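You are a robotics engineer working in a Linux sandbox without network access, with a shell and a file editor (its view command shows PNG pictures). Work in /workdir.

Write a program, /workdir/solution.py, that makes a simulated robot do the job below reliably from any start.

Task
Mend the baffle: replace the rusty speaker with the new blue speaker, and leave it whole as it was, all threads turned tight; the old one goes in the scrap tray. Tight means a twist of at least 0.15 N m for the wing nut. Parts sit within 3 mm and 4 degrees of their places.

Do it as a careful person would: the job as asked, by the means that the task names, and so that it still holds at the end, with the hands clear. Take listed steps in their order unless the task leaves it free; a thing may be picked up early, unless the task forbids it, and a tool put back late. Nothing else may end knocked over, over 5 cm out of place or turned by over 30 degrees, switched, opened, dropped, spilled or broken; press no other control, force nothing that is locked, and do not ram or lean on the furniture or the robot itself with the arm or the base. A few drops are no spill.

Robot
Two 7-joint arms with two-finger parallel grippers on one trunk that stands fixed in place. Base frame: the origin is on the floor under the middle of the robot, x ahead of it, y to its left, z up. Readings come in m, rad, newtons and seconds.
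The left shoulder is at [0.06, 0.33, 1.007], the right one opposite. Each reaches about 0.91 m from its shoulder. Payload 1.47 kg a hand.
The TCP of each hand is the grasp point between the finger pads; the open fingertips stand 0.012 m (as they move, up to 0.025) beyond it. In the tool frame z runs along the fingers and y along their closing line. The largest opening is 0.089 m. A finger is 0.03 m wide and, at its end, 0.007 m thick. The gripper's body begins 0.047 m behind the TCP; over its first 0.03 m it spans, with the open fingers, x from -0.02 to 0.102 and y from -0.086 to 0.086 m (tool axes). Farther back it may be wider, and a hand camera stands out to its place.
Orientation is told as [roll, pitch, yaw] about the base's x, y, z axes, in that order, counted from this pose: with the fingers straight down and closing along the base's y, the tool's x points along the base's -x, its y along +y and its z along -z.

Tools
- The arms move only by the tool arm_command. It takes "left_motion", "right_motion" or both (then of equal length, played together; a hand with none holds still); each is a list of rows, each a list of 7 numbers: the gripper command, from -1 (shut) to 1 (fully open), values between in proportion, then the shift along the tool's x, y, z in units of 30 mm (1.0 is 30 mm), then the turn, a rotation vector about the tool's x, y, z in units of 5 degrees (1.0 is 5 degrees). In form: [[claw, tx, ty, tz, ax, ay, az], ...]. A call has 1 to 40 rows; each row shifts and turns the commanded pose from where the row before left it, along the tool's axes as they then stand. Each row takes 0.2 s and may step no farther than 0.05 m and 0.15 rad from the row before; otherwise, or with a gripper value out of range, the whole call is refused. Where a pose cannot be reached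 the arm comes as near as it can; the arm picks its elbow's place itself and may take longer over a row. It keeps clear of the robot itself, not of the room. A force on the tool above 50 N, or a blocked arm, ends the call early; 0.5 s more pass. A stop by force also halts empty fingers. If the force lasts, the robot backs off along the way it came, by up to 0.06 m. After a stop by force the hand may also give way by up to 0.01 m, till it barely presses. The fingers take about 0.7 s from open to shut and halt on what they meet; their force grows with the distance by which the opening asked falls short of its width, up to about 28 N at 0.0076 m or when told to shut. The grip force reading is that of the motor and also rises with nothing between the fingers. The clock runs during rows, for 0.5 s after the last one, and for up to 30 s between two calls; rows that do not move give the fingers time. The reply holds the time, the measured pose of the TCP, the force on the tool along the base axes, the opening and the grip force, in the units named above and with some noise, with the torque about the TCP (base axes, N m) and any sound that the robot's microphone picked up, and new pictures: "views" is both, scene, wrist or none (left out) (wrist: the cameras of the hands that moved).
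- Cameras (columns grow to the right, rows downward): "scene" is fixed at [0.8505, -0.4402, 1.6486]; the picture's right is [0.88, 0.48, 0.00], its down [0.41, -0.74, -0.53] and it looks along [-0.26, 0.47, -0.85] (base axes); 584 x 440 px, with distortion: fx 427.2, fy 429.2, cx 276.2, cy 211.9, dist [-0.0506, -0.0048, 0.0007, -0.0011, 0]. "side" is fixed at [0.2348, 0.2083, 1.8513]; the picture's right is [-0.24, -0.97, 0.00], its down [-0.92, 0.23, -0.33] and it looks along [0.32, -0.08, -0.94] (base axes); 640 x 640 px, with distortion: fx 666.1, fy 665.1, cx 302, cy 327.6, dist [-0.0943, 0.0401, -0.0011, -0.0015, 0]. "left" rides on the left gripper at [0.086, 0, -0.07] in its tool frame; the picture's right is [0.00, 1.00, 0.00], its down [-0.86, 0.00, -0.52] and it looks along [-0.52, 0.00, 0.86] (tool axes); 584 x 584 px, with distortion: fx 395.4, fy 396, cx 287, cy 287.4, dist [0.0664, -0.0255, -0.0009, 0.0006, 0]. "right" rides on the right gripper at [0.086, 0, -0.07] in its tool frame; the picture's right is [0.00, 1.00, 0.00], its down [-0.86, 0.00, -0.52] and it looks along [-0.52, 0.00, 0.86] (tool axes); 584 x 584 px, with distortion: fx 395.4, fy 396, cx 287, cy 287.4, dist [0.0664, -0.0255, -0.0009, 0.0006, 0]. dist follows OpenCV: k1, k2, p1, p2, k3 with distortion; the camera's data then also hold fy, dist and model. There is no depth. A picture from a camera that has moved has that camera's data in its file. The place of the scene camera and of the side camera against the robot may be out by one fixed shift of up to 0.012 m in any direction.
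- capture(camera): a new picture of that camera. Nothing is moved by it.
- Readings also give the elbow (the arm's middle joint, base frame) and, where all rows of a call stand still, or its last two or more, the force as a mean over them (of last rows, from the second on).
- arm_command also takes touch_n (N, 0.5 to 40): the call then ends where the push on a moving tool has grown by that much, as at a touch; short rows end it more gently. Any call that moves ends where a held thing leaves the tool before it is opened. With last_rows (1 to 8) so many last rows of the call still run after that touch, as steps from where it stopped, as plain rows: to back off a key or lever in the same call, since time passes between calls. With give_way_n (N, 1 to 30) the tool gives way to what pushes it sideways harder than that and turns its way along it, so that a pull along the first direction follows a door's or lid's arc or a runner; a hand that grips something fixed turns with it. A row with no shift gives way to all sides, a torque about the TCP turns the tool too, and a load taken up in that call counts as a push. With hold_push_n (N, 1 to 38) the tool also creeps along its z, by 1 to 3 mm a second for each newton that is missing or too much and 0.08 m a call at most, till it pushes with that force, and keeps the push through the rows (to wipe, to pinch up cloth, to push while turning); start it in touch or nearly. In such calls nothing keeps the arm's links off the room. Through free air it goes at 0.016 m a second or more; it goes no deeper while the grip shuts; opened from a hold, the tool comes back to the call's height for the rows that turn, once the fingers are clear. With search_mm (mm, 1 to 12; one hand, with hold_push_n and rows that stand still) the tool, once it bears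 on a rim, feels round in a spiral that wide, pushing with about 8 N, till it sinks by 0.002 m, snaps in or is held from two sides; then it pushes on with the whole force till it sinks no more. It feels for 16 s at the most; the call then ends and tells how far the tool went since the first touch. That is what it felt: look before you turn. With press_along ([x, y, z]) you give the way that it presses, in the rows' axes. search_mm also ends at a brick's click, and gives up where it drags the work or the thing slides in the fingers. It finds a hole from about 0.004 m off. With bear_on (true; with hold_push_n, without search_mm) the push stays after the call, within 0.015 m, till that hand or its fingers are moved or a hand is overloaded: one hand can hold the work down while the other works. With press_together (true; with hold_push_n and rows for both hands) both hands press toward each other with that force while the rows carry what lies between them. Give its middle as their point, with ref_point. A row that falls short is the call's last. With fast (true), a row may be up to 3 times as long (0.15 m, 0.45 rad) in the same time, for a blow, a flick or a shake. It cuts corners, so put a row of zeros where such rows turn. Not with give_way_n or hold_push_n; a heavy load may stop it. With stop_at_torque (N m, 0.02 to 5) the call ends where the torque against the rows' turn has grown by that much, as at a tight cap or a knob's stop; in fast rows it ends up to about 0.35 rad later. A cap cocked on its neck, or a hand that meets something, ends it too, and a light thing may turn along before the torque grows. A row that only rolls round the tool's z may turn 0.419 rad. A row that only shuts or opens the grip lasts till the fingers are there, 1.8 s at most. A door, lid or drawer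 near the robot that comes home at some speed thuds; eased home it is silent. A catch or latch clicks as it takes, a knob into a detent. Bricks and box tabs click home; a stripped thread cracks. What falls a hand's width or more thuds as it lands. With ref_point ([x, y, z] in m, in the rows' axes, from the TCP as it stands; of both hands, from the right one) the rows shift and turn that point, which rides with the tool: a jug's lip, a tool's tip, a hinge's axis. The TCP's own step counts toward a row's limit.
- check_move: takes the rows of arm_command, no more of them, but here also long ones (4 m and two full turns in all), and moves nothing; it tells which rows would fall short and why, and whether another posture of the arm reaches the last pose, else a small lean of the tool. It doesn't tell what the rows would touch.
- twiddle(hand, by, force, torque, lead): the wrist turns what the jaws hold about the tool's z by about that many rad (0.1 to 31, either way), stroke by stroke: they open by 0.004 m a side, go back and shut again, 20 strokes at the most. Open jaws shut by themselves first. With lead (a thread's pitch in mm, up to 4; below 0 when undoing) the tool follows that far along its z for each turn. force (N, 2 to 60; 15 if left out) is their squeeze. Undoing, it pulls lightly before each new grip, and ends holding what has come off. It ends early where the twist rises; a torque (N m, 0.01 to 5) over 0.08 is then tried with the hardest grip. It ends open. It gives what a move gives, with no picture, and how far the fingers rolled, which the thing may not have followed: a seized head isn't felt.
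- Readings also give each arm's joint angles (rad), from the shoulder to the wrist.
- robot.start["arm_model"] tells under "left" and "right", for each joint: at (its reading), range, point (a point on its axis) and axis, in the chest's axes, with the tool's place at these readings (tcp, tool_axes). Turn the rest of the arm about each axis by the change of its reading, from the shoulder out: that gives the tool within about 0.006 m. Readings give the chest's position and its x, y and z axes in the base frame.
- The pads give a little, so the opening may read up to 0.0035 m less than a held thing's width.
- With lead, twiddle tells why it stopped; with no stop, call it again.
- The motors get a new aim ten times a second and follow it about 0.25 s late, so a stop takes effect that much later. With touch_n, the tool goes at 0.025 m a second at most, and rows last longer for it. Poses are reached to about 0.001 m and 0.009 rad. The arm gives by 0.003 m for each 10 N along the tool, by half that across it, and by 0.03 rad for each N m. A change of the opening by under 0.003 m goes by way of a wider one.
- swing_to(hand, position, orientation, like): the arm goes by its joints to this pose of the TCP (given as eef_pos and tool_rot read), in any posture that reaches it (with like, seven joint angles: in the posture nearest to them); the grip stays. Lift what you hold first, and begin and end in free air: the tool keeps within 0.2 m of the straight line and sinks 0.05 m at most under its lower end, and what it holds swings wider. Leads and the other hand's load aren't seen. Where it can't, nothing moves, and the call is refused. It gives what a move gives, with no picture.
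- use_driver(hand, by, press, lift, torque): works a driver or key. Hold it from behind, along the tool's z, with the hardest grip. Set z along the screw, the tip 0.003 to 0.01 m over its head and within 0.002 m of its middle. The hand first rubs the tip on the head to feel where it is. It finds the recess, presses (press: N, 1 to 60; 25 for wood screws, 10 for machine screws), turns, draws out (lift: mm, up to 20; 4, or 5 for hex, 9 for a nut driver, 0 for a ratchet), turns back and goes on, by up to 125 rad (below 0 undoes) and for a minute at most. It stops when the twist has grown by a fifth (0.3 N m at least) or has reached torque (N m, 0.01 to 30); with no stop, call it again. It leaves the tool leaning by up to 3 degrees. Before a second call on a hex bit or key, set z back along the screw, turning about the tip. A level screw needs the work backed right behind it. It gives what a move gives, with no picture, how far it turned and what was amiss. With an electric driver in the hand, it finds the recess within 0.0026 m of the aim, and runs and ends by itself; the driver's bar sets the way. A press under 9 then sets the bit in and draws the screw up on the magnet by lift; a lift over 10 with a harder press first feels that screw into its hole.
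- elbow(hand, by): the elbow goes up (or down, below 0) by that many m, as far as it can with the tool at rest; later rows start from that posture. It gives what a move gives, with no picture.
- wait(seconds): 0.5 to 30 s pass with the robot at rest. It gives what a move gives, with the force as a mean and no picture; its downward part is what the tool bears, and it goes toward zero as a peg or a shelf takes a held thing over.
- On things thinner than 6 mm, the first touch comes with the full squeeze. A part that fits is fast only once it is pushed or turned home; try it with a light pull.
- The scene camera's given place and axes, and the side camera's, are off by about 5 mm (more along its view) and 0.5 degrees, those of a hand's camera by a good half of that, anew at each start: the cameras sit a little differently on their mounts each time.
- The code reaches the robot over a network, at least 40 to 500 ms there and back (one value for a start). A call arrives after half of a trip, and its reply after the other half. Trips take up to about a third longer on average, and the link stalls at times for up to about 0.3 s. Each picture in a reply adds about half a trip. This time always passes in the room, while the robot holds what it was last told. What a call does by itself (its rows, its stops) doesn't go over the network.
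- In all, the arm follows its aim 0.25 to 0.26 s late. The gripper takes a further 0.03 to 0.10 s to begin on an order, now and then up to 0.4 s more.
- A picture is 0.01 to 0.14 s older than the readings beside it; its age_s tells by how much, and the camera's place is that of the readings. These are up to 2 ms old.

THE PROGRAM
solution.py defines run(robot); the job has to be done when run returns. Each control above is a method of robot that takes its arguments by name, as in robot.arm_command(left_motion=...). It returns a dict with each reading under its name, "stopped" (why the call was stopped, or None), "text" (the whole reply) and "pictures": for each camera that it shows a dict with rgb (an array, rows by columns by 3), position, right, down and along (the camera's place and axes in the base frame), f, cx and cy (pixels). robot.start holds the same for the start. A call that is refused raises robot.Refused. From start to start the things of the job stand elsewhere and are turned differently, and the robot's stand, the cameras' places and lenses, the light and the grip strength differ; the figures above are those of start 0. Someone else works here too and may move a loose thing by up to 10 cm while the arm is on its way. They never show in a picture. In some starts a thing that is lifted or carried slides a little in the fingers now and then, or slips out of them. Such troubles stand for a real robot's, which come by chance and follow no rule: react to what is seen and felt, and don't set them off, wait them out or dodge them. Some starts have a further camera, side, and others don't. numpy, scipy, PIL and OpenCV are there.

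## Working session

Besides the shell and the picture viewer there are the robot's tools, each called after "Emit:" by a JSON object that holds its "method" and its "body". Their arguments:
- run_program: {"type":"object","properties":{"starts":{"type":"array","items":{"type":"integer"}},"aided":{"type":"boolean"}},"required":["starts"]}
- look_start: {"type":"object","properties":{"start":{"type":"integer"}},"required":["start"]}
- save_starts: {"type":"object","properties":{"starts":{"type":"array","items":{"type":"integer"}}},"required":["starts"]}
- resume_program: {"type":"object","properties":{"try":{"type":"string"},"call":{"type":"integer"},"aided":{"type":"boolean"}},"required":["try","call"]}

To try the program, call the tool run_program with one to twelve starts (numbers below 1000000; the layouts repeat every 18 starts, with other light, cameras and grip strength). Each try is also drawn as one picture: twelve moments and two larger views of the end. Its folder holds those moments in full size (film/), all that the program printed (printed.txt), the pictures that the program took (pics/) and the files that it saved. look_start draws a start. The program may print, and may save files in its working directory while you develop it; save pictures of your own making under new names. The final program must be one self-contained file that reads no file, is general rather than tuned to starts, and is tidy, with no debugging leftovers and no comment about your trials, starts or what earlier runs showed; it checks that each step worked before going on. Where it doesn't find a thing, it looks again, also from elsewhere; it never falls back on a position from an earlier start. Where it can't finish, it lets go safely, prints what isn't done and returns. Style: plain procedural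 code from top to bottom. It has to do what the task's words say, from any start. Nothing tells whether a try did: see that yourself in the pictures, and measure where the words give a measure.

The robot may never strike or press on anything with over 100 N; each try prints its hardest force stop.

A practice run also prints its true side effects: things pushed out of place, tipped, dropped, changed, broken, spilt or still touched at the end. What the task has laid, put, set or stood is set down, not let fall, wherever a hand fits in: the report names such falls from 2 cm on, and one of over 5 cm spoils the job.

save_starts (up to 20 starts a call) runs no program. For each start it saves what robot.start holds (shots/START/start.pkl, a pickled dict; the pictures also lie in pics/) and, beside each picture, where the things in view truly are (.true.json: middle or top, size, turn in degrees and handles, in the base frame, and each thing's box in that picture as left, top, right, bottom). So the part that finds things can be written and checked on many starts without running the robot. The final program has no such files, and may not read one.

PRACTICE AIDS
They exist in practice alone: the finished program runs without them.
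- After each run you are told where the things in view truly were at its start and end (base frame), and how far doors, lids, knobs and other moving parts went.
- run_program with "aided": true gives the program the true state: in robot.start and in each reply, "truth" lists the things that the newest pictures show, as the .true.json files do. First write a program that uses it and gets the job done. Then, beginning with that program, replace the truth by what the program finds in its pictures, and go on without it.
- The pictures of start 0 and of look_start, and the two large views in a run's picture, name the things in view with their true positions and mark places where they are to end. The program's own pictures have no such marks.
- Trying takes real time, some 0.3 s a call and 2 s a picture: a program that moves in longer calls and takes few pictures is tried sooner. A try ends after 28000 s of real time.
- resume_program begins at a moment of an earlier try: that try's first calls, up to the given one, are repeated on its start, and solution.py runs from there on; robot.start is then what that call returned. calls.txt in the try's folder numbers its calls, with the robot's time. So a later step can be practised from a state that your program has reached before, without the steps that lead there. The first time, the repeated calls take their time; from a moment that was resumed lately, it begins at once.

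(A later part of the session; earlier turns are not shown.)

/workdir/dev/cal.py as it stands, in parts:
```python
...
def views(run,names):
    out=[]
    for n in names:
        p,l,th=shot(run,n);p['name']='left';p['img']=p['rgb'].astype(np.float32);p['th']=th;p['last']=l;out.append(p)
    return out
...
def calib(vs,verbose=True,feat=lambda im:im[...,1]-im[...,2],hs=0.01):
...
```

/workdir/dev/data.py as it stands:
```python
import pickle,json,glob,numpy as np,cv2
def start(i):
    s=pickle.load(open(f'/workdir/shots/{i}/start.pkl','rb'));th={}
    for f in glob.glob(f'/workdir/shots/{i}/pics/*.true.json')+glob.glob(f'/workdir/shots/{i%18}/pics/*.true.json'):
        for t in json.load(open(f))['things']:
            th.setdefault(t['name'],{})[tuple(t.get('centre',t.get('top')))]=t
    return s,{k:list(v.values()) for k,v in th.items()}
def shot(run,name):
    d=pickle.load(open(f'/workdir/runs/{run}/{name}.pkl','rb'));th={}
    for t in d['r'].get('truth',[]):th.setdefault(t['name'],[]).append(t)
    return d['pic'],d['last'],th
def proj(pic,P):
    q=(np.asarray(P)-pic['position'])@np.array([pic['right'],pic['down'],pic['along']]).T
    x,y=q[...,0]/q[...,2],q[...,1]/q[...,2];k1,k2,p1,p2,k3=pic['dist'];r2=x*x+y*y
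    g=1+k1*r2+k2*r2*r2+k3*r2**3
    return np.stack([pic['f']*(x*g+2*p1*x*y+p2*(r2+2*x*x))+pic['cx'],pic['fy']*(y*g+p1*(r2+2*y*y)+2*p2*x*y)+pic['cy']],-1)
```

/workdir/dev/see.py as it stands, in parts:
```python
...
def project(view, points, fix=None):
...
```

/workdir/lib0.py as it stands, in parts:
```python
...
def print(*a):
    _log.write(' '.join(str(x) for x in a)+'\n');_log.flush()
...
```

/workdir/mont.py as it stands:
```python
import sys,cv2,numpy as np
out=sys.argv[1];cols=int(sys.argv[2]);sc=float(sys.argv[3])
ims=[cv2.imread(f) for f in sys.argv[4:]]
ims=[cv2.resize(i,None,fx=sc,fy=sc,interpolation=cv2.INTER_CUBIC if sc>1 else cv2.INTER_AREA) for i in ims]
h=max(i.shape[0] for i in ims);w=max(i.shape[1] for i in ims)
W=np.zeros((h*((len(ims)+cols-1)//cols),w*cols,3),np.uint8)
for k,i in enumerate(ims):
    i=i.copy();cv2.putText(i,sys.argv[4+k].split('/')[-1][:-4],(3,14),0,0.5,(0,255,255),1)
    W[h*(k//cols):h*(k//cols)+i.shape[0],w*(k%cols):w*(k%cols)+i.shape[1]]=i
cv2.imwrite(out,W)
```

View /tmp/m1.png

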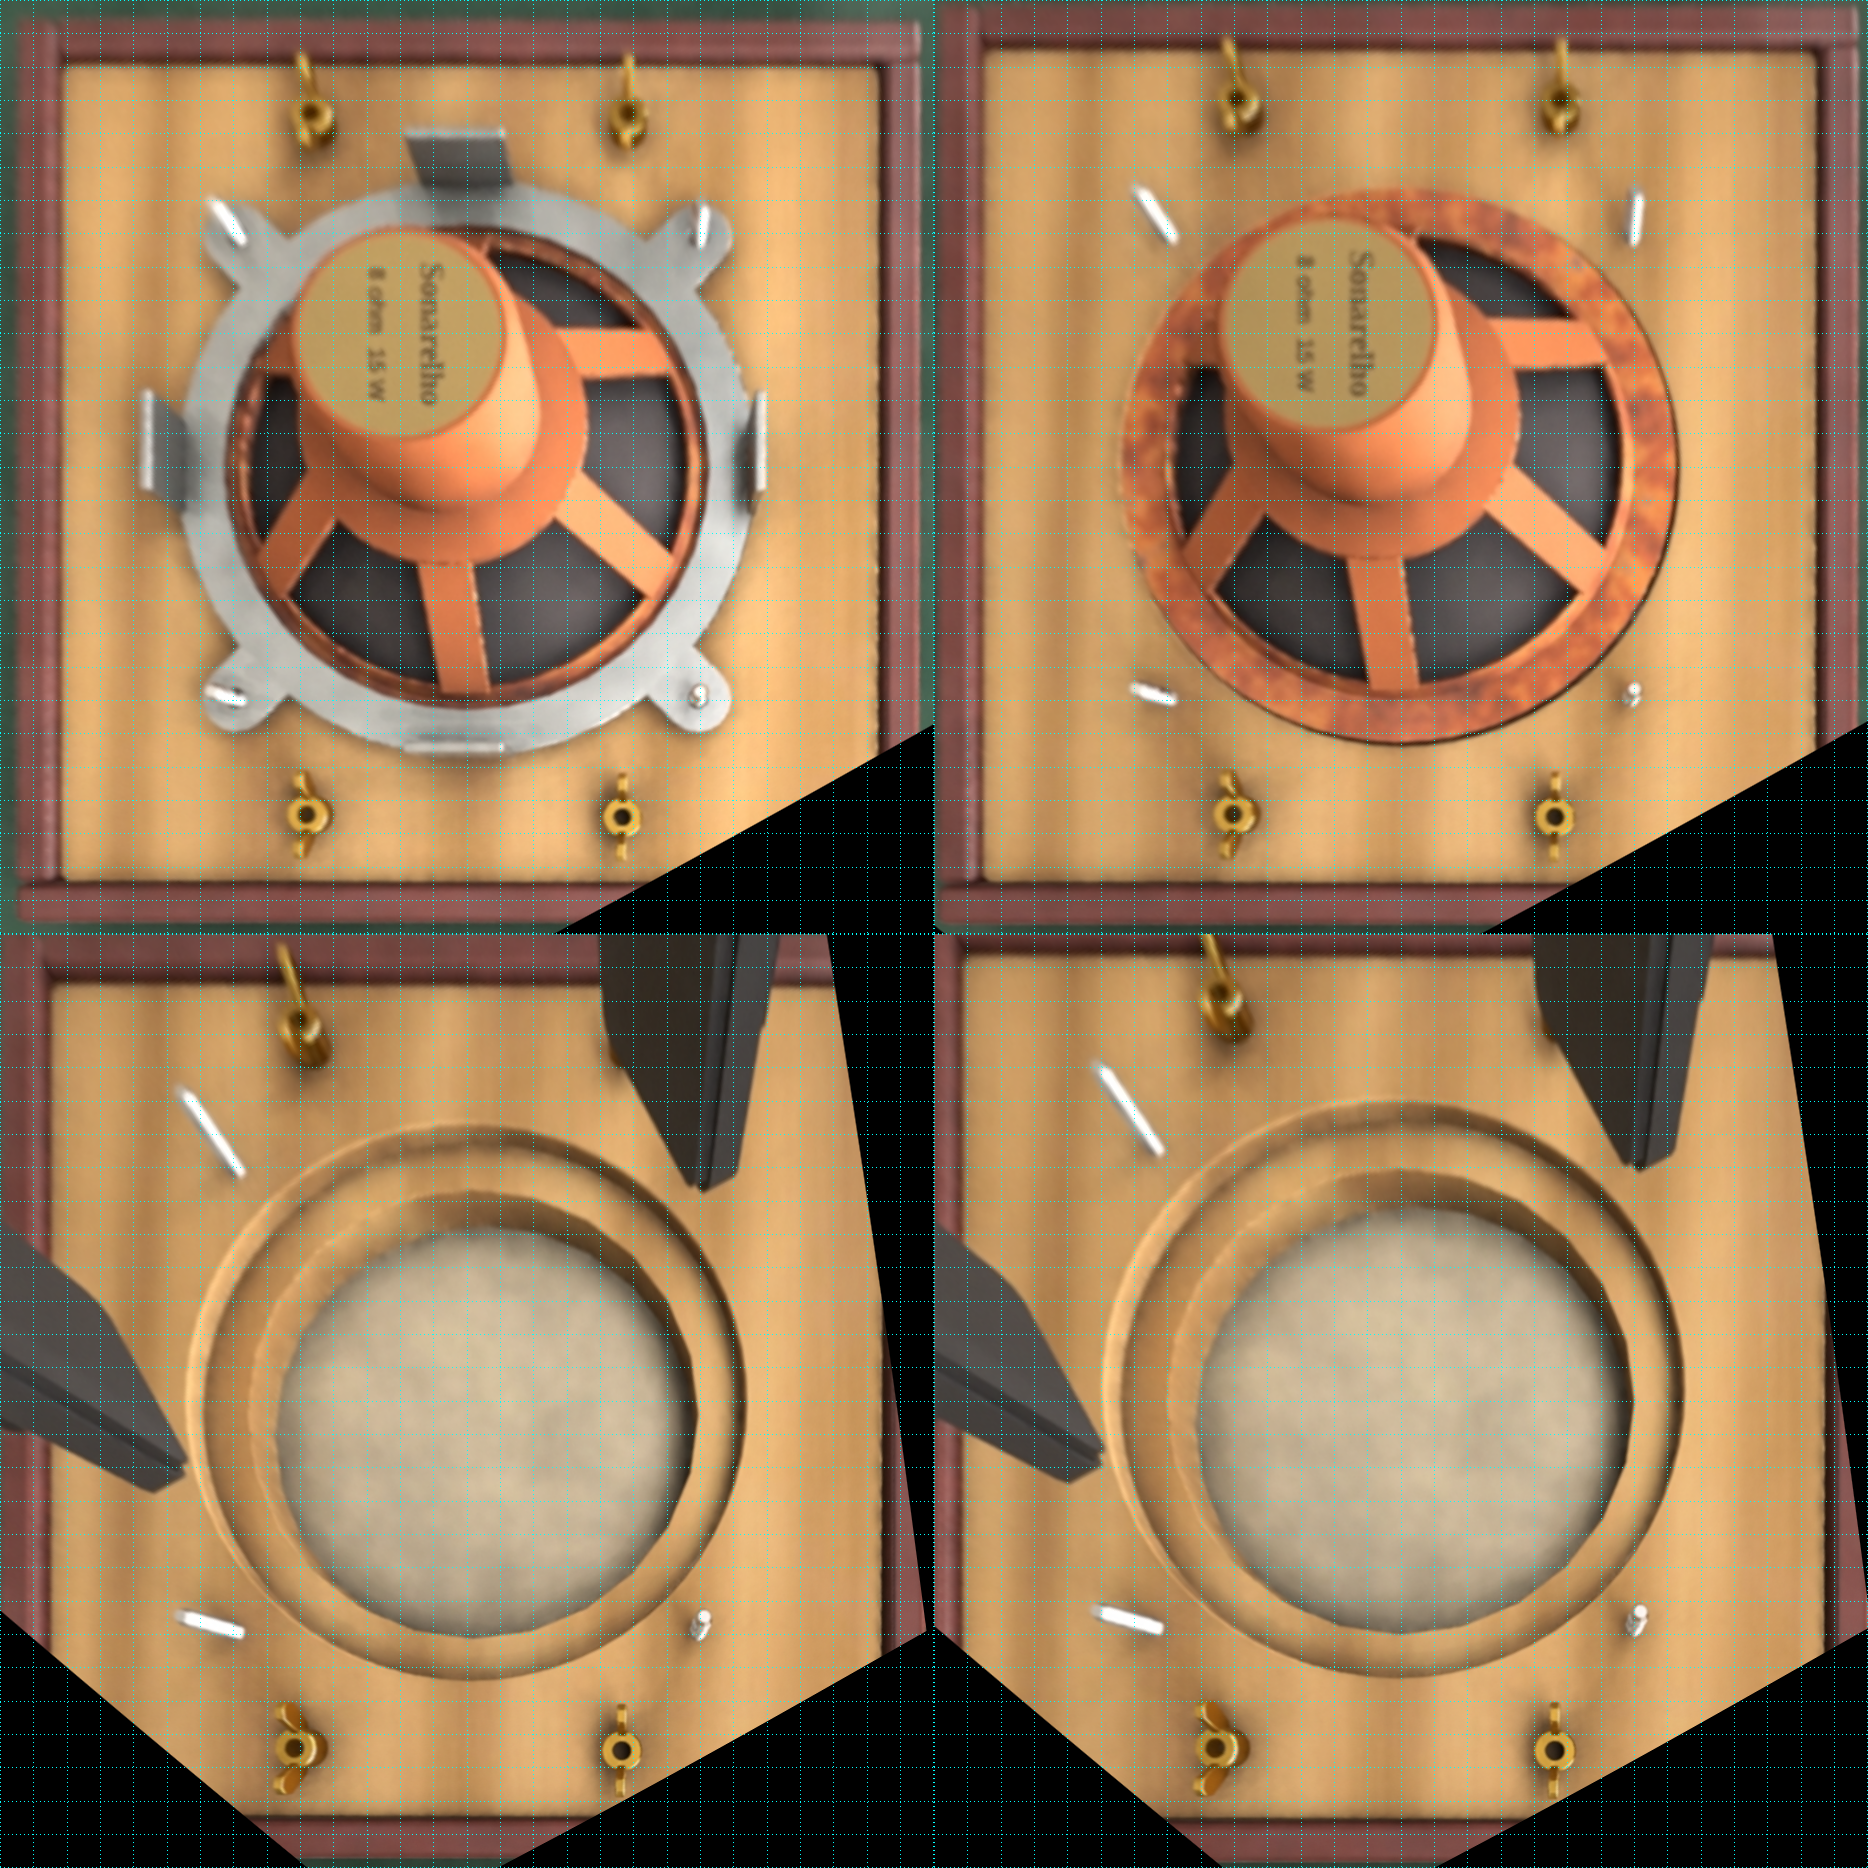

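View /tmp/m2.png

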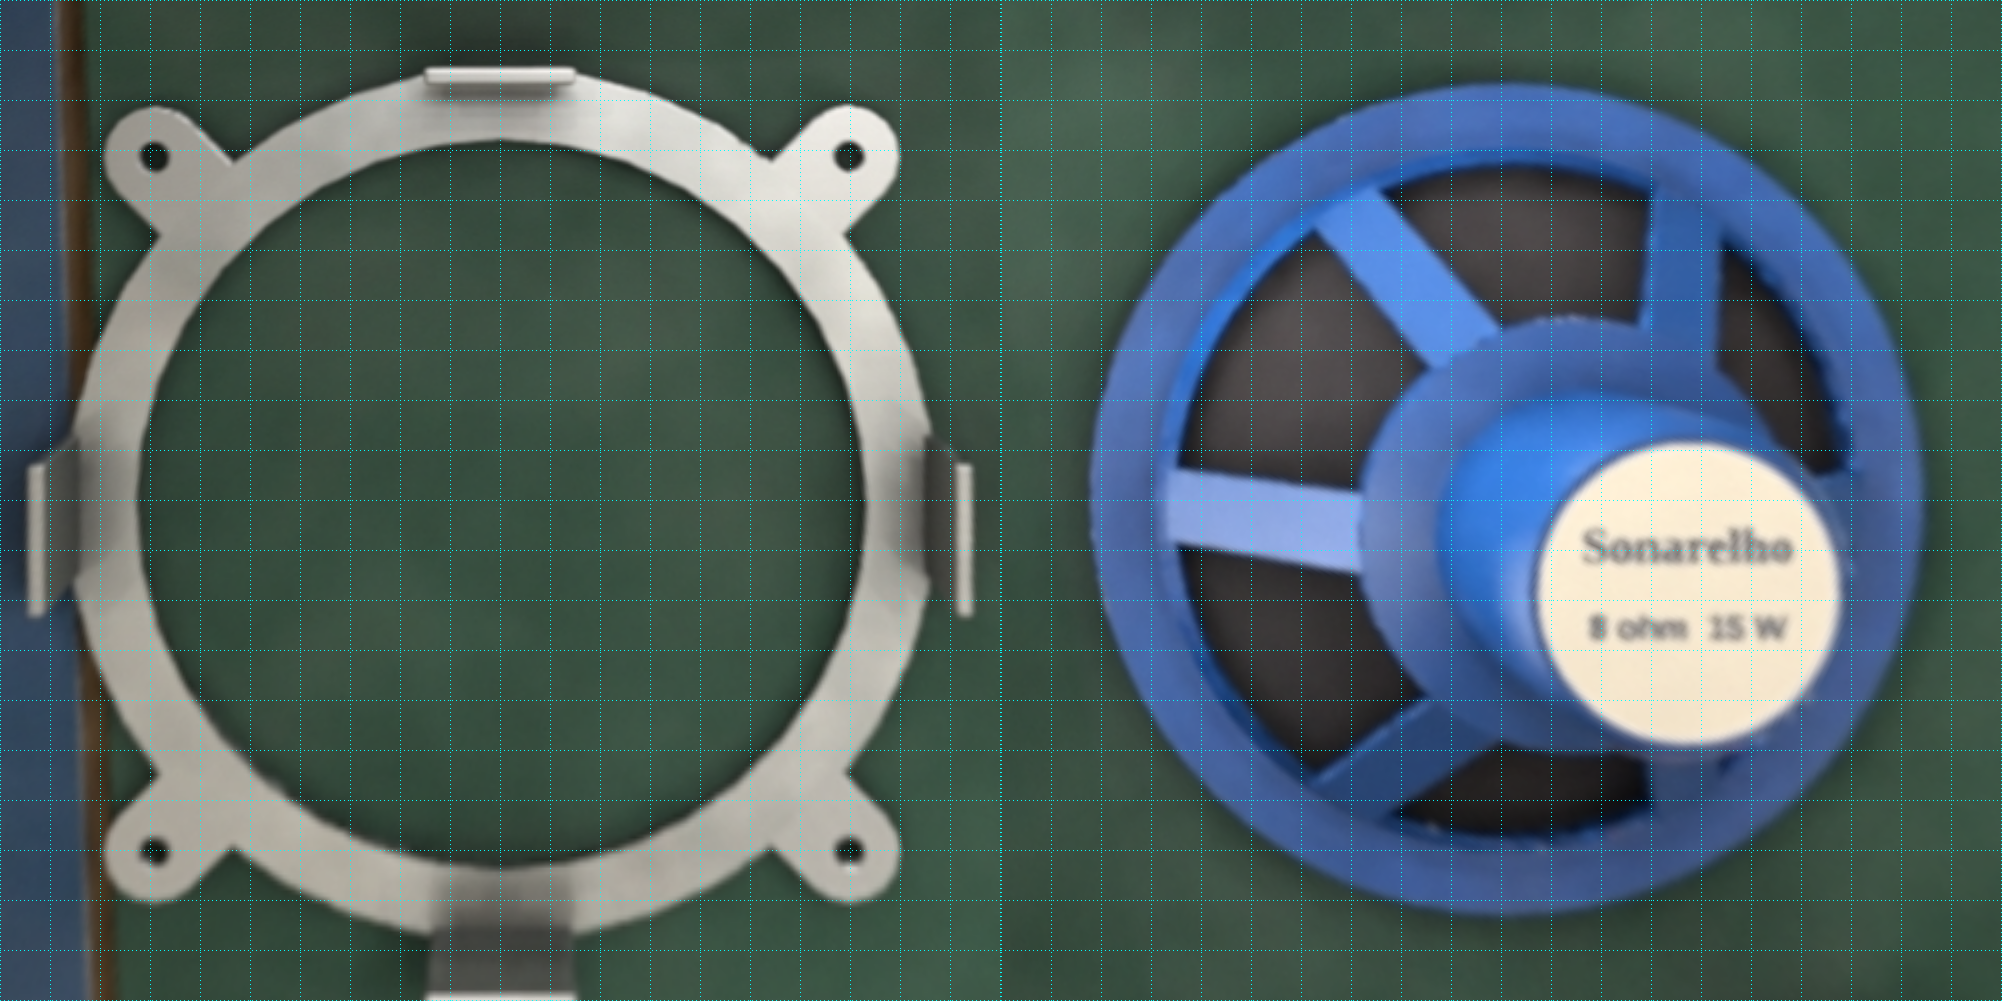

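```bash
cd /workdir/dev && cat > nz.py <<'EOF'
from cal import *
rows=[]
for run in ('007_start0','007_start9','007_start10'):
    x=calib(views(run,['v%d'%i for i in range(8)]+['n0','p0']))
    a=[];b=[]
    for n in ('n0','n1','n2','n3','p0','p1','p2','p3','h0','h2'):
        v=views(run,[n])[0];tcp=np.array(v['last']['left_eef_pos'])
        t=min(v['th']['wing nut'],key=lambda t:np.linalg.norm(np.array(t['centre'])-tcp))
        u,w=project(v,np.array(t['centre'])).round().astype(int)
        im=v['img'][w-48:w+48,u-48:u+48]
        s=1-im[...,2]/(im[...,:2].mean(2)+1)
        a.append(cv2.resize(im,None,fx=2,fy=2,interpolation=cv2.INTER_CUBIC));b.append(cv2.resize(np.dstack([s*255]*3),None,fx=2,fy=2,interpolation=cv2.INTER_CUBIC))
    rows+=[np.hstack(a),np.hstack(b)]
cv2.imwrite('/tmp/m1.png',np.vstack(rows).clip(0,255)[...,::-1])
EOF
python3 nz.py
```

```text
pose [621.28 197.23] -12.69 true [0.621, 0.197] -13.0 half [124.33 771.61] mount [-1.19 -0.48 -1.61 -0.57 -6.63  1.95] res 0.18 1423
pose [625.06 154.34] -1.79 true [0.626, 0.154] -2.0 half [124.67 769.24] mount [ 3.98  1.01 -2.76  3.68 -0.81 -1.69] res 0.18 1407
pose [512.3  144.42] -6.32 true [0.513, 0.144] -6.0 half [124.83 772.57] mount [ 0.23 -4.38  3.94  3.84  6.59 -1.65] res 0.2 1403[ WARN:0@6.763] global loadsave.cpp:1063 imwrite_ Unsupported depth image for selected encoder is fallbacked to CV_8U.
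```

View /tmp/m1.png

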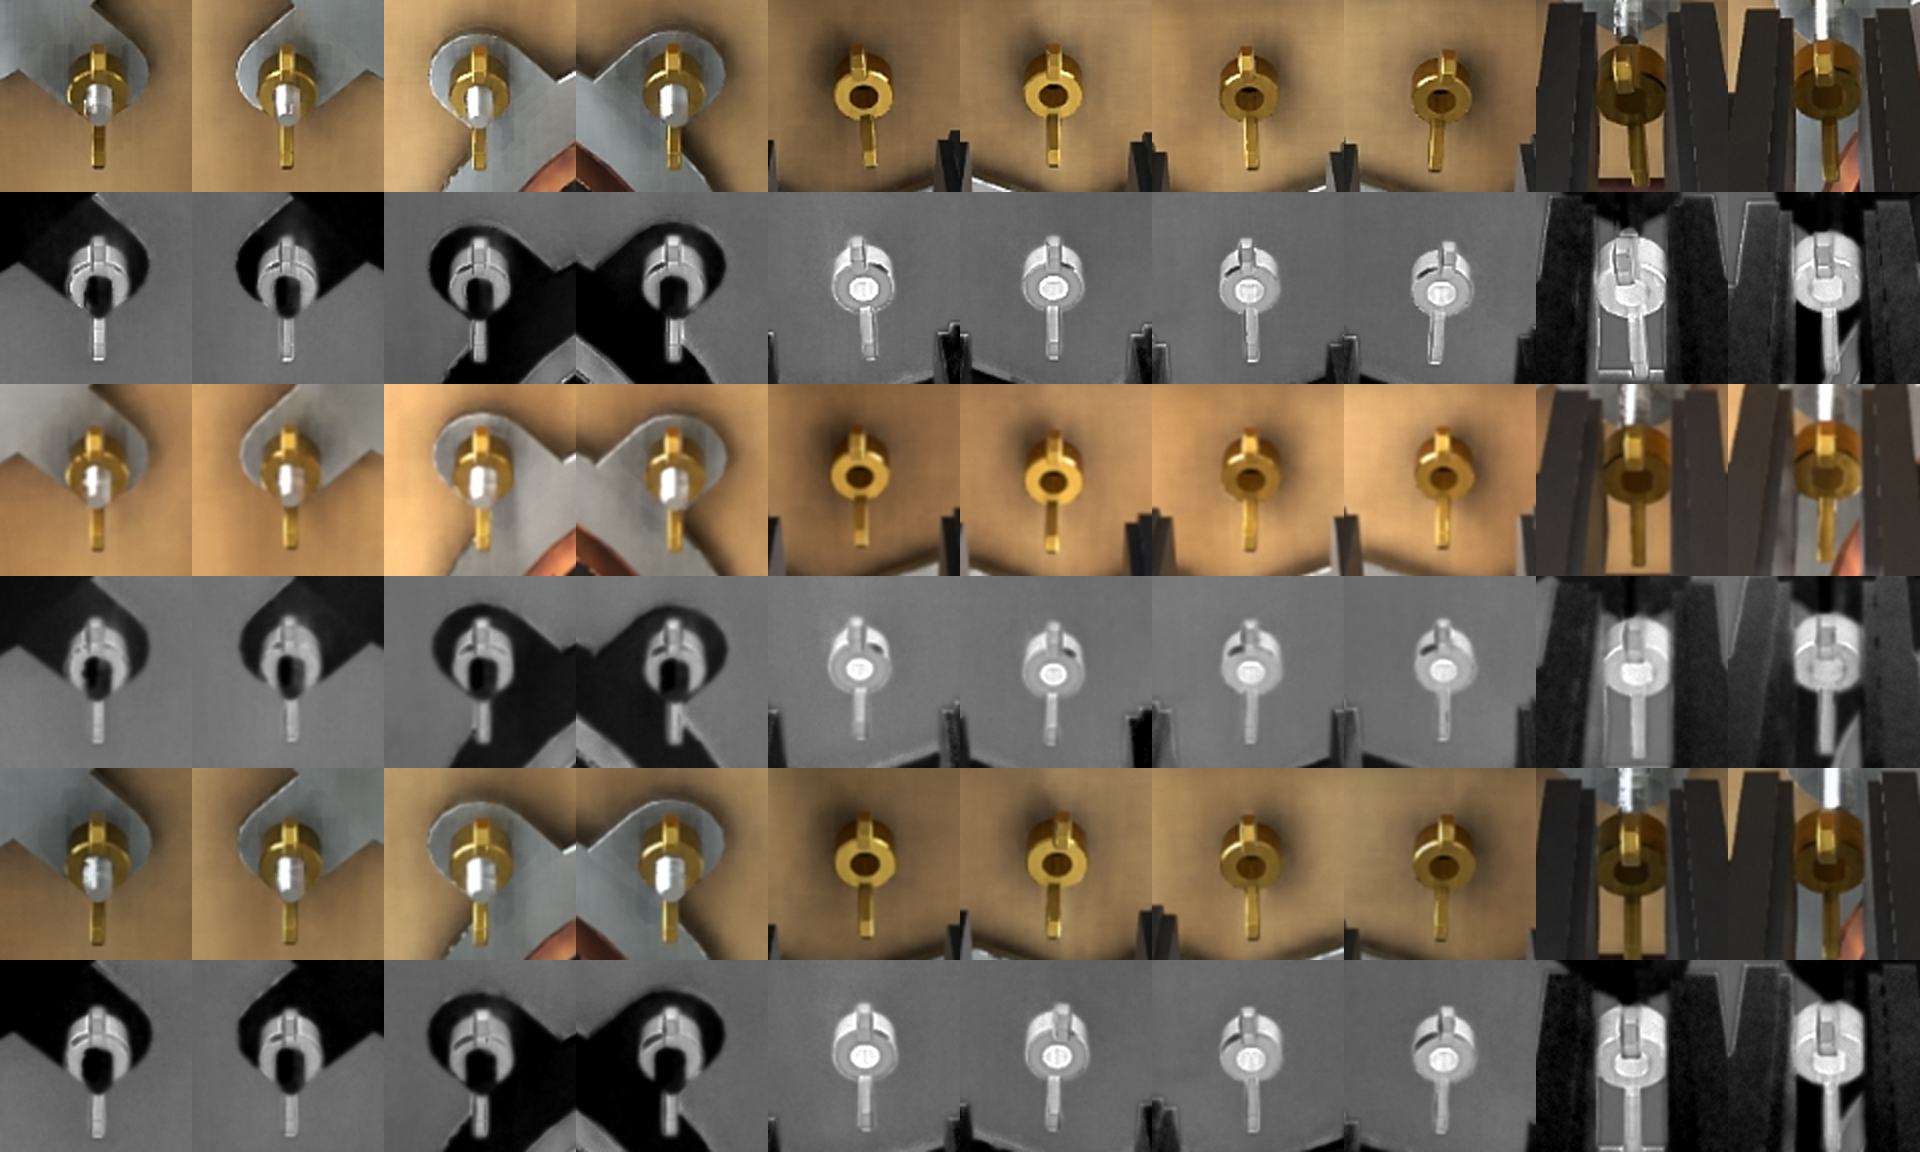

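```bash
cd /workdir && python3 mont.py /tmp/m1.png 3 1 runs/007_start10/s0.png runs/007_start10/s1.png runs/007_start10/s2.png runs/007_start0/r2.png runs/007_start0/y1.png runs/007_start10/r4.png; cd dev; python3 -c "
from data import *
for n in ('x0','s0','y0','y5'):
  print(n,shot('007_start0',n)[2].get('rusty speaker'))
for r in ('0','9','10'):
  for n in ('r0','r1','r2','r3','r4','r5'):
    p,l,th=shot('007_start'+r,n);t=th['clamp ring'][0];print(r,n,t['centre'],t['yaw'],t['tilt'],l['left_eef_pos'],l['left_tool_rot'])
"; sed -n 160,170p ../runs/007_start0/log.txt | cut -c1-200; tail -22 ../runs/007_start0/calls.txt | head -3; grep -n "" ../runs/007_start0/calls.txt | sed -n 185,200p | cut -c1-200
```

```text
x0 [{'name': 'rusty speaker', 'centre': [0.62, 0.197, 0.805], 'size': [0.165, 0.165, 0.081], 'yaw': -103.0, 'tilt': 0, 'foot_top_z': [0.764, 0.845], 'handles': [[0.62, 0.197, 0.828]]}]
s0 [{'name': 'rusty speaker', 'centre': [0.616, 0.198, 0.808], 'size': [0.165, 0.165, 0.081], 'yaw': -106.0, 'tilt': 3, 'foot_top_z': [0.763, 0.854], 'handles': [[0.617, 0.198, 0.832]]}]
y0 [{'name': 'rusty speaker', 'centre': [0.616, 0.198, 0.808], 'size': [0.165, 0.165, 0.081], 'yaw': -106.0, 'tilt': 3, 'foot_top_z': [0.763, 0.854], 'handles': [[0.617, 0.198, 0.832]]}]
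y5 [{'name': 'rusty speaker', 'centre': [0.616, 0.198, 0.808], 'size': [0.165, 0.165, 0.081], 'yaw': -106.0, 'tilt': 3, 'foot_top_z': [0.763, 0.854], 'handles': [[0.617, 0.198, 0.832]]}]
0 r0 [0.621, 0.197, 0.783] -103.0 0 [0.5376, 0.2167, 0.8316] [-0.002, -0.004, 1.344]
0 r1 [0.62, 0.197, 0.783] -103.0 0 [0.537, 0.2164, 0.804] [0.0, -0.004, 1.346]
0 r2 [0.62, 0.198, 0.797] -103.0 3 [0.5373, 0.2167, 0.8226] [0.009, -0.003, 1.346]
0 r3 [0.621, 0.199, 0.875] -103.0 2 [0.5382, 0.2179, 0.8988] [0.005, -0.003, 1.346]
0 r4 [0.616, 0.717, 0.768] -103.0 1 [0.5334, 0.7366, 0.7914] [-0.002, -0.002, 1.346]
0 r5 [0.616, 0.718, 0.751] -103.0 0 [0.614, 0.7129, 0.9186] [0.002, 0.004, 1.346]
9 r0 [0.626, 0.154, 0.783] -92.0 0 [0.6286, 0.2404, 0.8295] [0.0, -0.002, 3.11]
9 r1 [0.626, 0.154, 0.783] -92.0 0 [0.629, 0.24, 0.8022] [0.002, -0.002, 3.11]
9 r2 [0.625, 0.155, 0.804] -92.0 1 [0.6288, 0.2402, 0.8252] [-0.003, -0.002, 3.11]
9 r3 [0.626, 0.154, 0.879] -92.0 1 [0.6291, 0.2397, 0.9001] [-0.005, -0.002, 3.11]
9 r4 [0.668, 0.632, 0.769] -92.0 1 [0.6718, 0.7171, 0.7901] [0.0, 0.0, 3.109]
9 r5 [0.669, 0.632, 0.751] -92.0 0 [0.6699, 0.6318, 0.9175] [-0.005, -0.005, 3.108]
10 r0 [0.513, 0.144, 0.783] -96.0 0 [0.4275, 0.154, 0.8298] [0.004, -0.002, 1.469]
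10 r1 [0.511, 0.144, 0.783] -96.0 0 [0.4265, 0.1538, 0.8016] [0.002, -0.002, 1.467]
10 r2 [0.512, 0.144, 0.805] -96.0 1 [0.4273, 0.1535, 0.8255] [0.0, -0.002, 1.467]
10 r3 [0.512, 0.142, 0.879] -96.0 1 [0.427, 0.152, 0.8995] [0.0, 0.0, 1.467]
10 r4 [0.522, 0.681, 0.772] -96.0 1 [0.4369, 0.6905, 0.7924] [-0.002, -0.005, 1.466]
10 r5 [0.523, 0.681, 0.751] -96.0 0 [0.5241, 0.681, 0.9188] [0.004, 0.0, 1.466]
go t422 p 646.7 213.3 960.5 yaw -2.57 F 0.7 0.2 0.9 T -0.01 0.02 -0.02 op 88.7 gf 0
go t424 p 607.1 222.4 960.9 yaw -1.07 F 0.6 -0.6 -0.1 T 0.00 -0.03 0.05 op 88.7 gf 0
go t426 p 621.2 195.7 899.4 yaw 2.91 F 0.3 0.0 -0.2 T -0.01 0.04 -0.04 op 88.7 gf 0
go t427 p 621.1 196.7 838.7 yaw 2.91 F 0.7 0.2 1.0 T -0.01 -0.01 -0.01 op 88.7 gf 0
grip t429 p 621.0 196.7 838.5 yaw 2.91 F 0.7 0.3 -0.3 T -0.16 0.04 0.06 op 51.9 gf 28
lift t432 p 621.6 195.9 859.8 yaw 2.91 F -0.4 0.0 -5.6 T 0.01 -0.01 0.02 op 51.9 gf 27
go t433 p 620.5 196.6 932.0 yaw 2.91 F -0.1 -0.8 -1.0 T -0.03 -0.01 -0.01 op 50.9 gf 1
     rusty speaker [0.616, 0.198, 0.808] -106.0 3 [0.763, 0.854]
go t434 p 619.6 201.6 930.8 yaw 2.91 F 0.2 1.0 -0.2 T -0.16 0.04 0.02 op 0.2 gf 20 stopped in row 2 (left hand): the held thing left the tool; the commanded pose is now the measured one
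go t439 p 621.4 711.6 838.4 yaw 2.90 F -0.4 0.2 0.4 T -0.01 -0.01 -0.01 op 0.2 gf 20
down t444 p 618.5 713.2 798.6 yaw 2.91 F -0.5 -1.0 0.0 T -0.01 0.04 -0.01 op 0.2 gf 20
211 469.1 s arm_command
212 470.9 s arm_command
213 471.7 s arm_command
185:185 428.7 s arm_command
186:186 432.3 s arm_command
187:187 433.3 s arm_command
188:188 433.4 s capture
189:189 434.4 s arm_command
190:190 438.6 s arm_command
191:191 444.0 s arm_command
192:192 445.4 s arm_command
193:193 446.8 s arm_command
194:194 450.1 s arm_command
195:195 452.1 s arm_command
196:196 452.2 s capture
197:197 454.1 s arm_command
198:198 454.2 s capture
199:199 456.0 s arm_command
200:200 456.1 s capture
```

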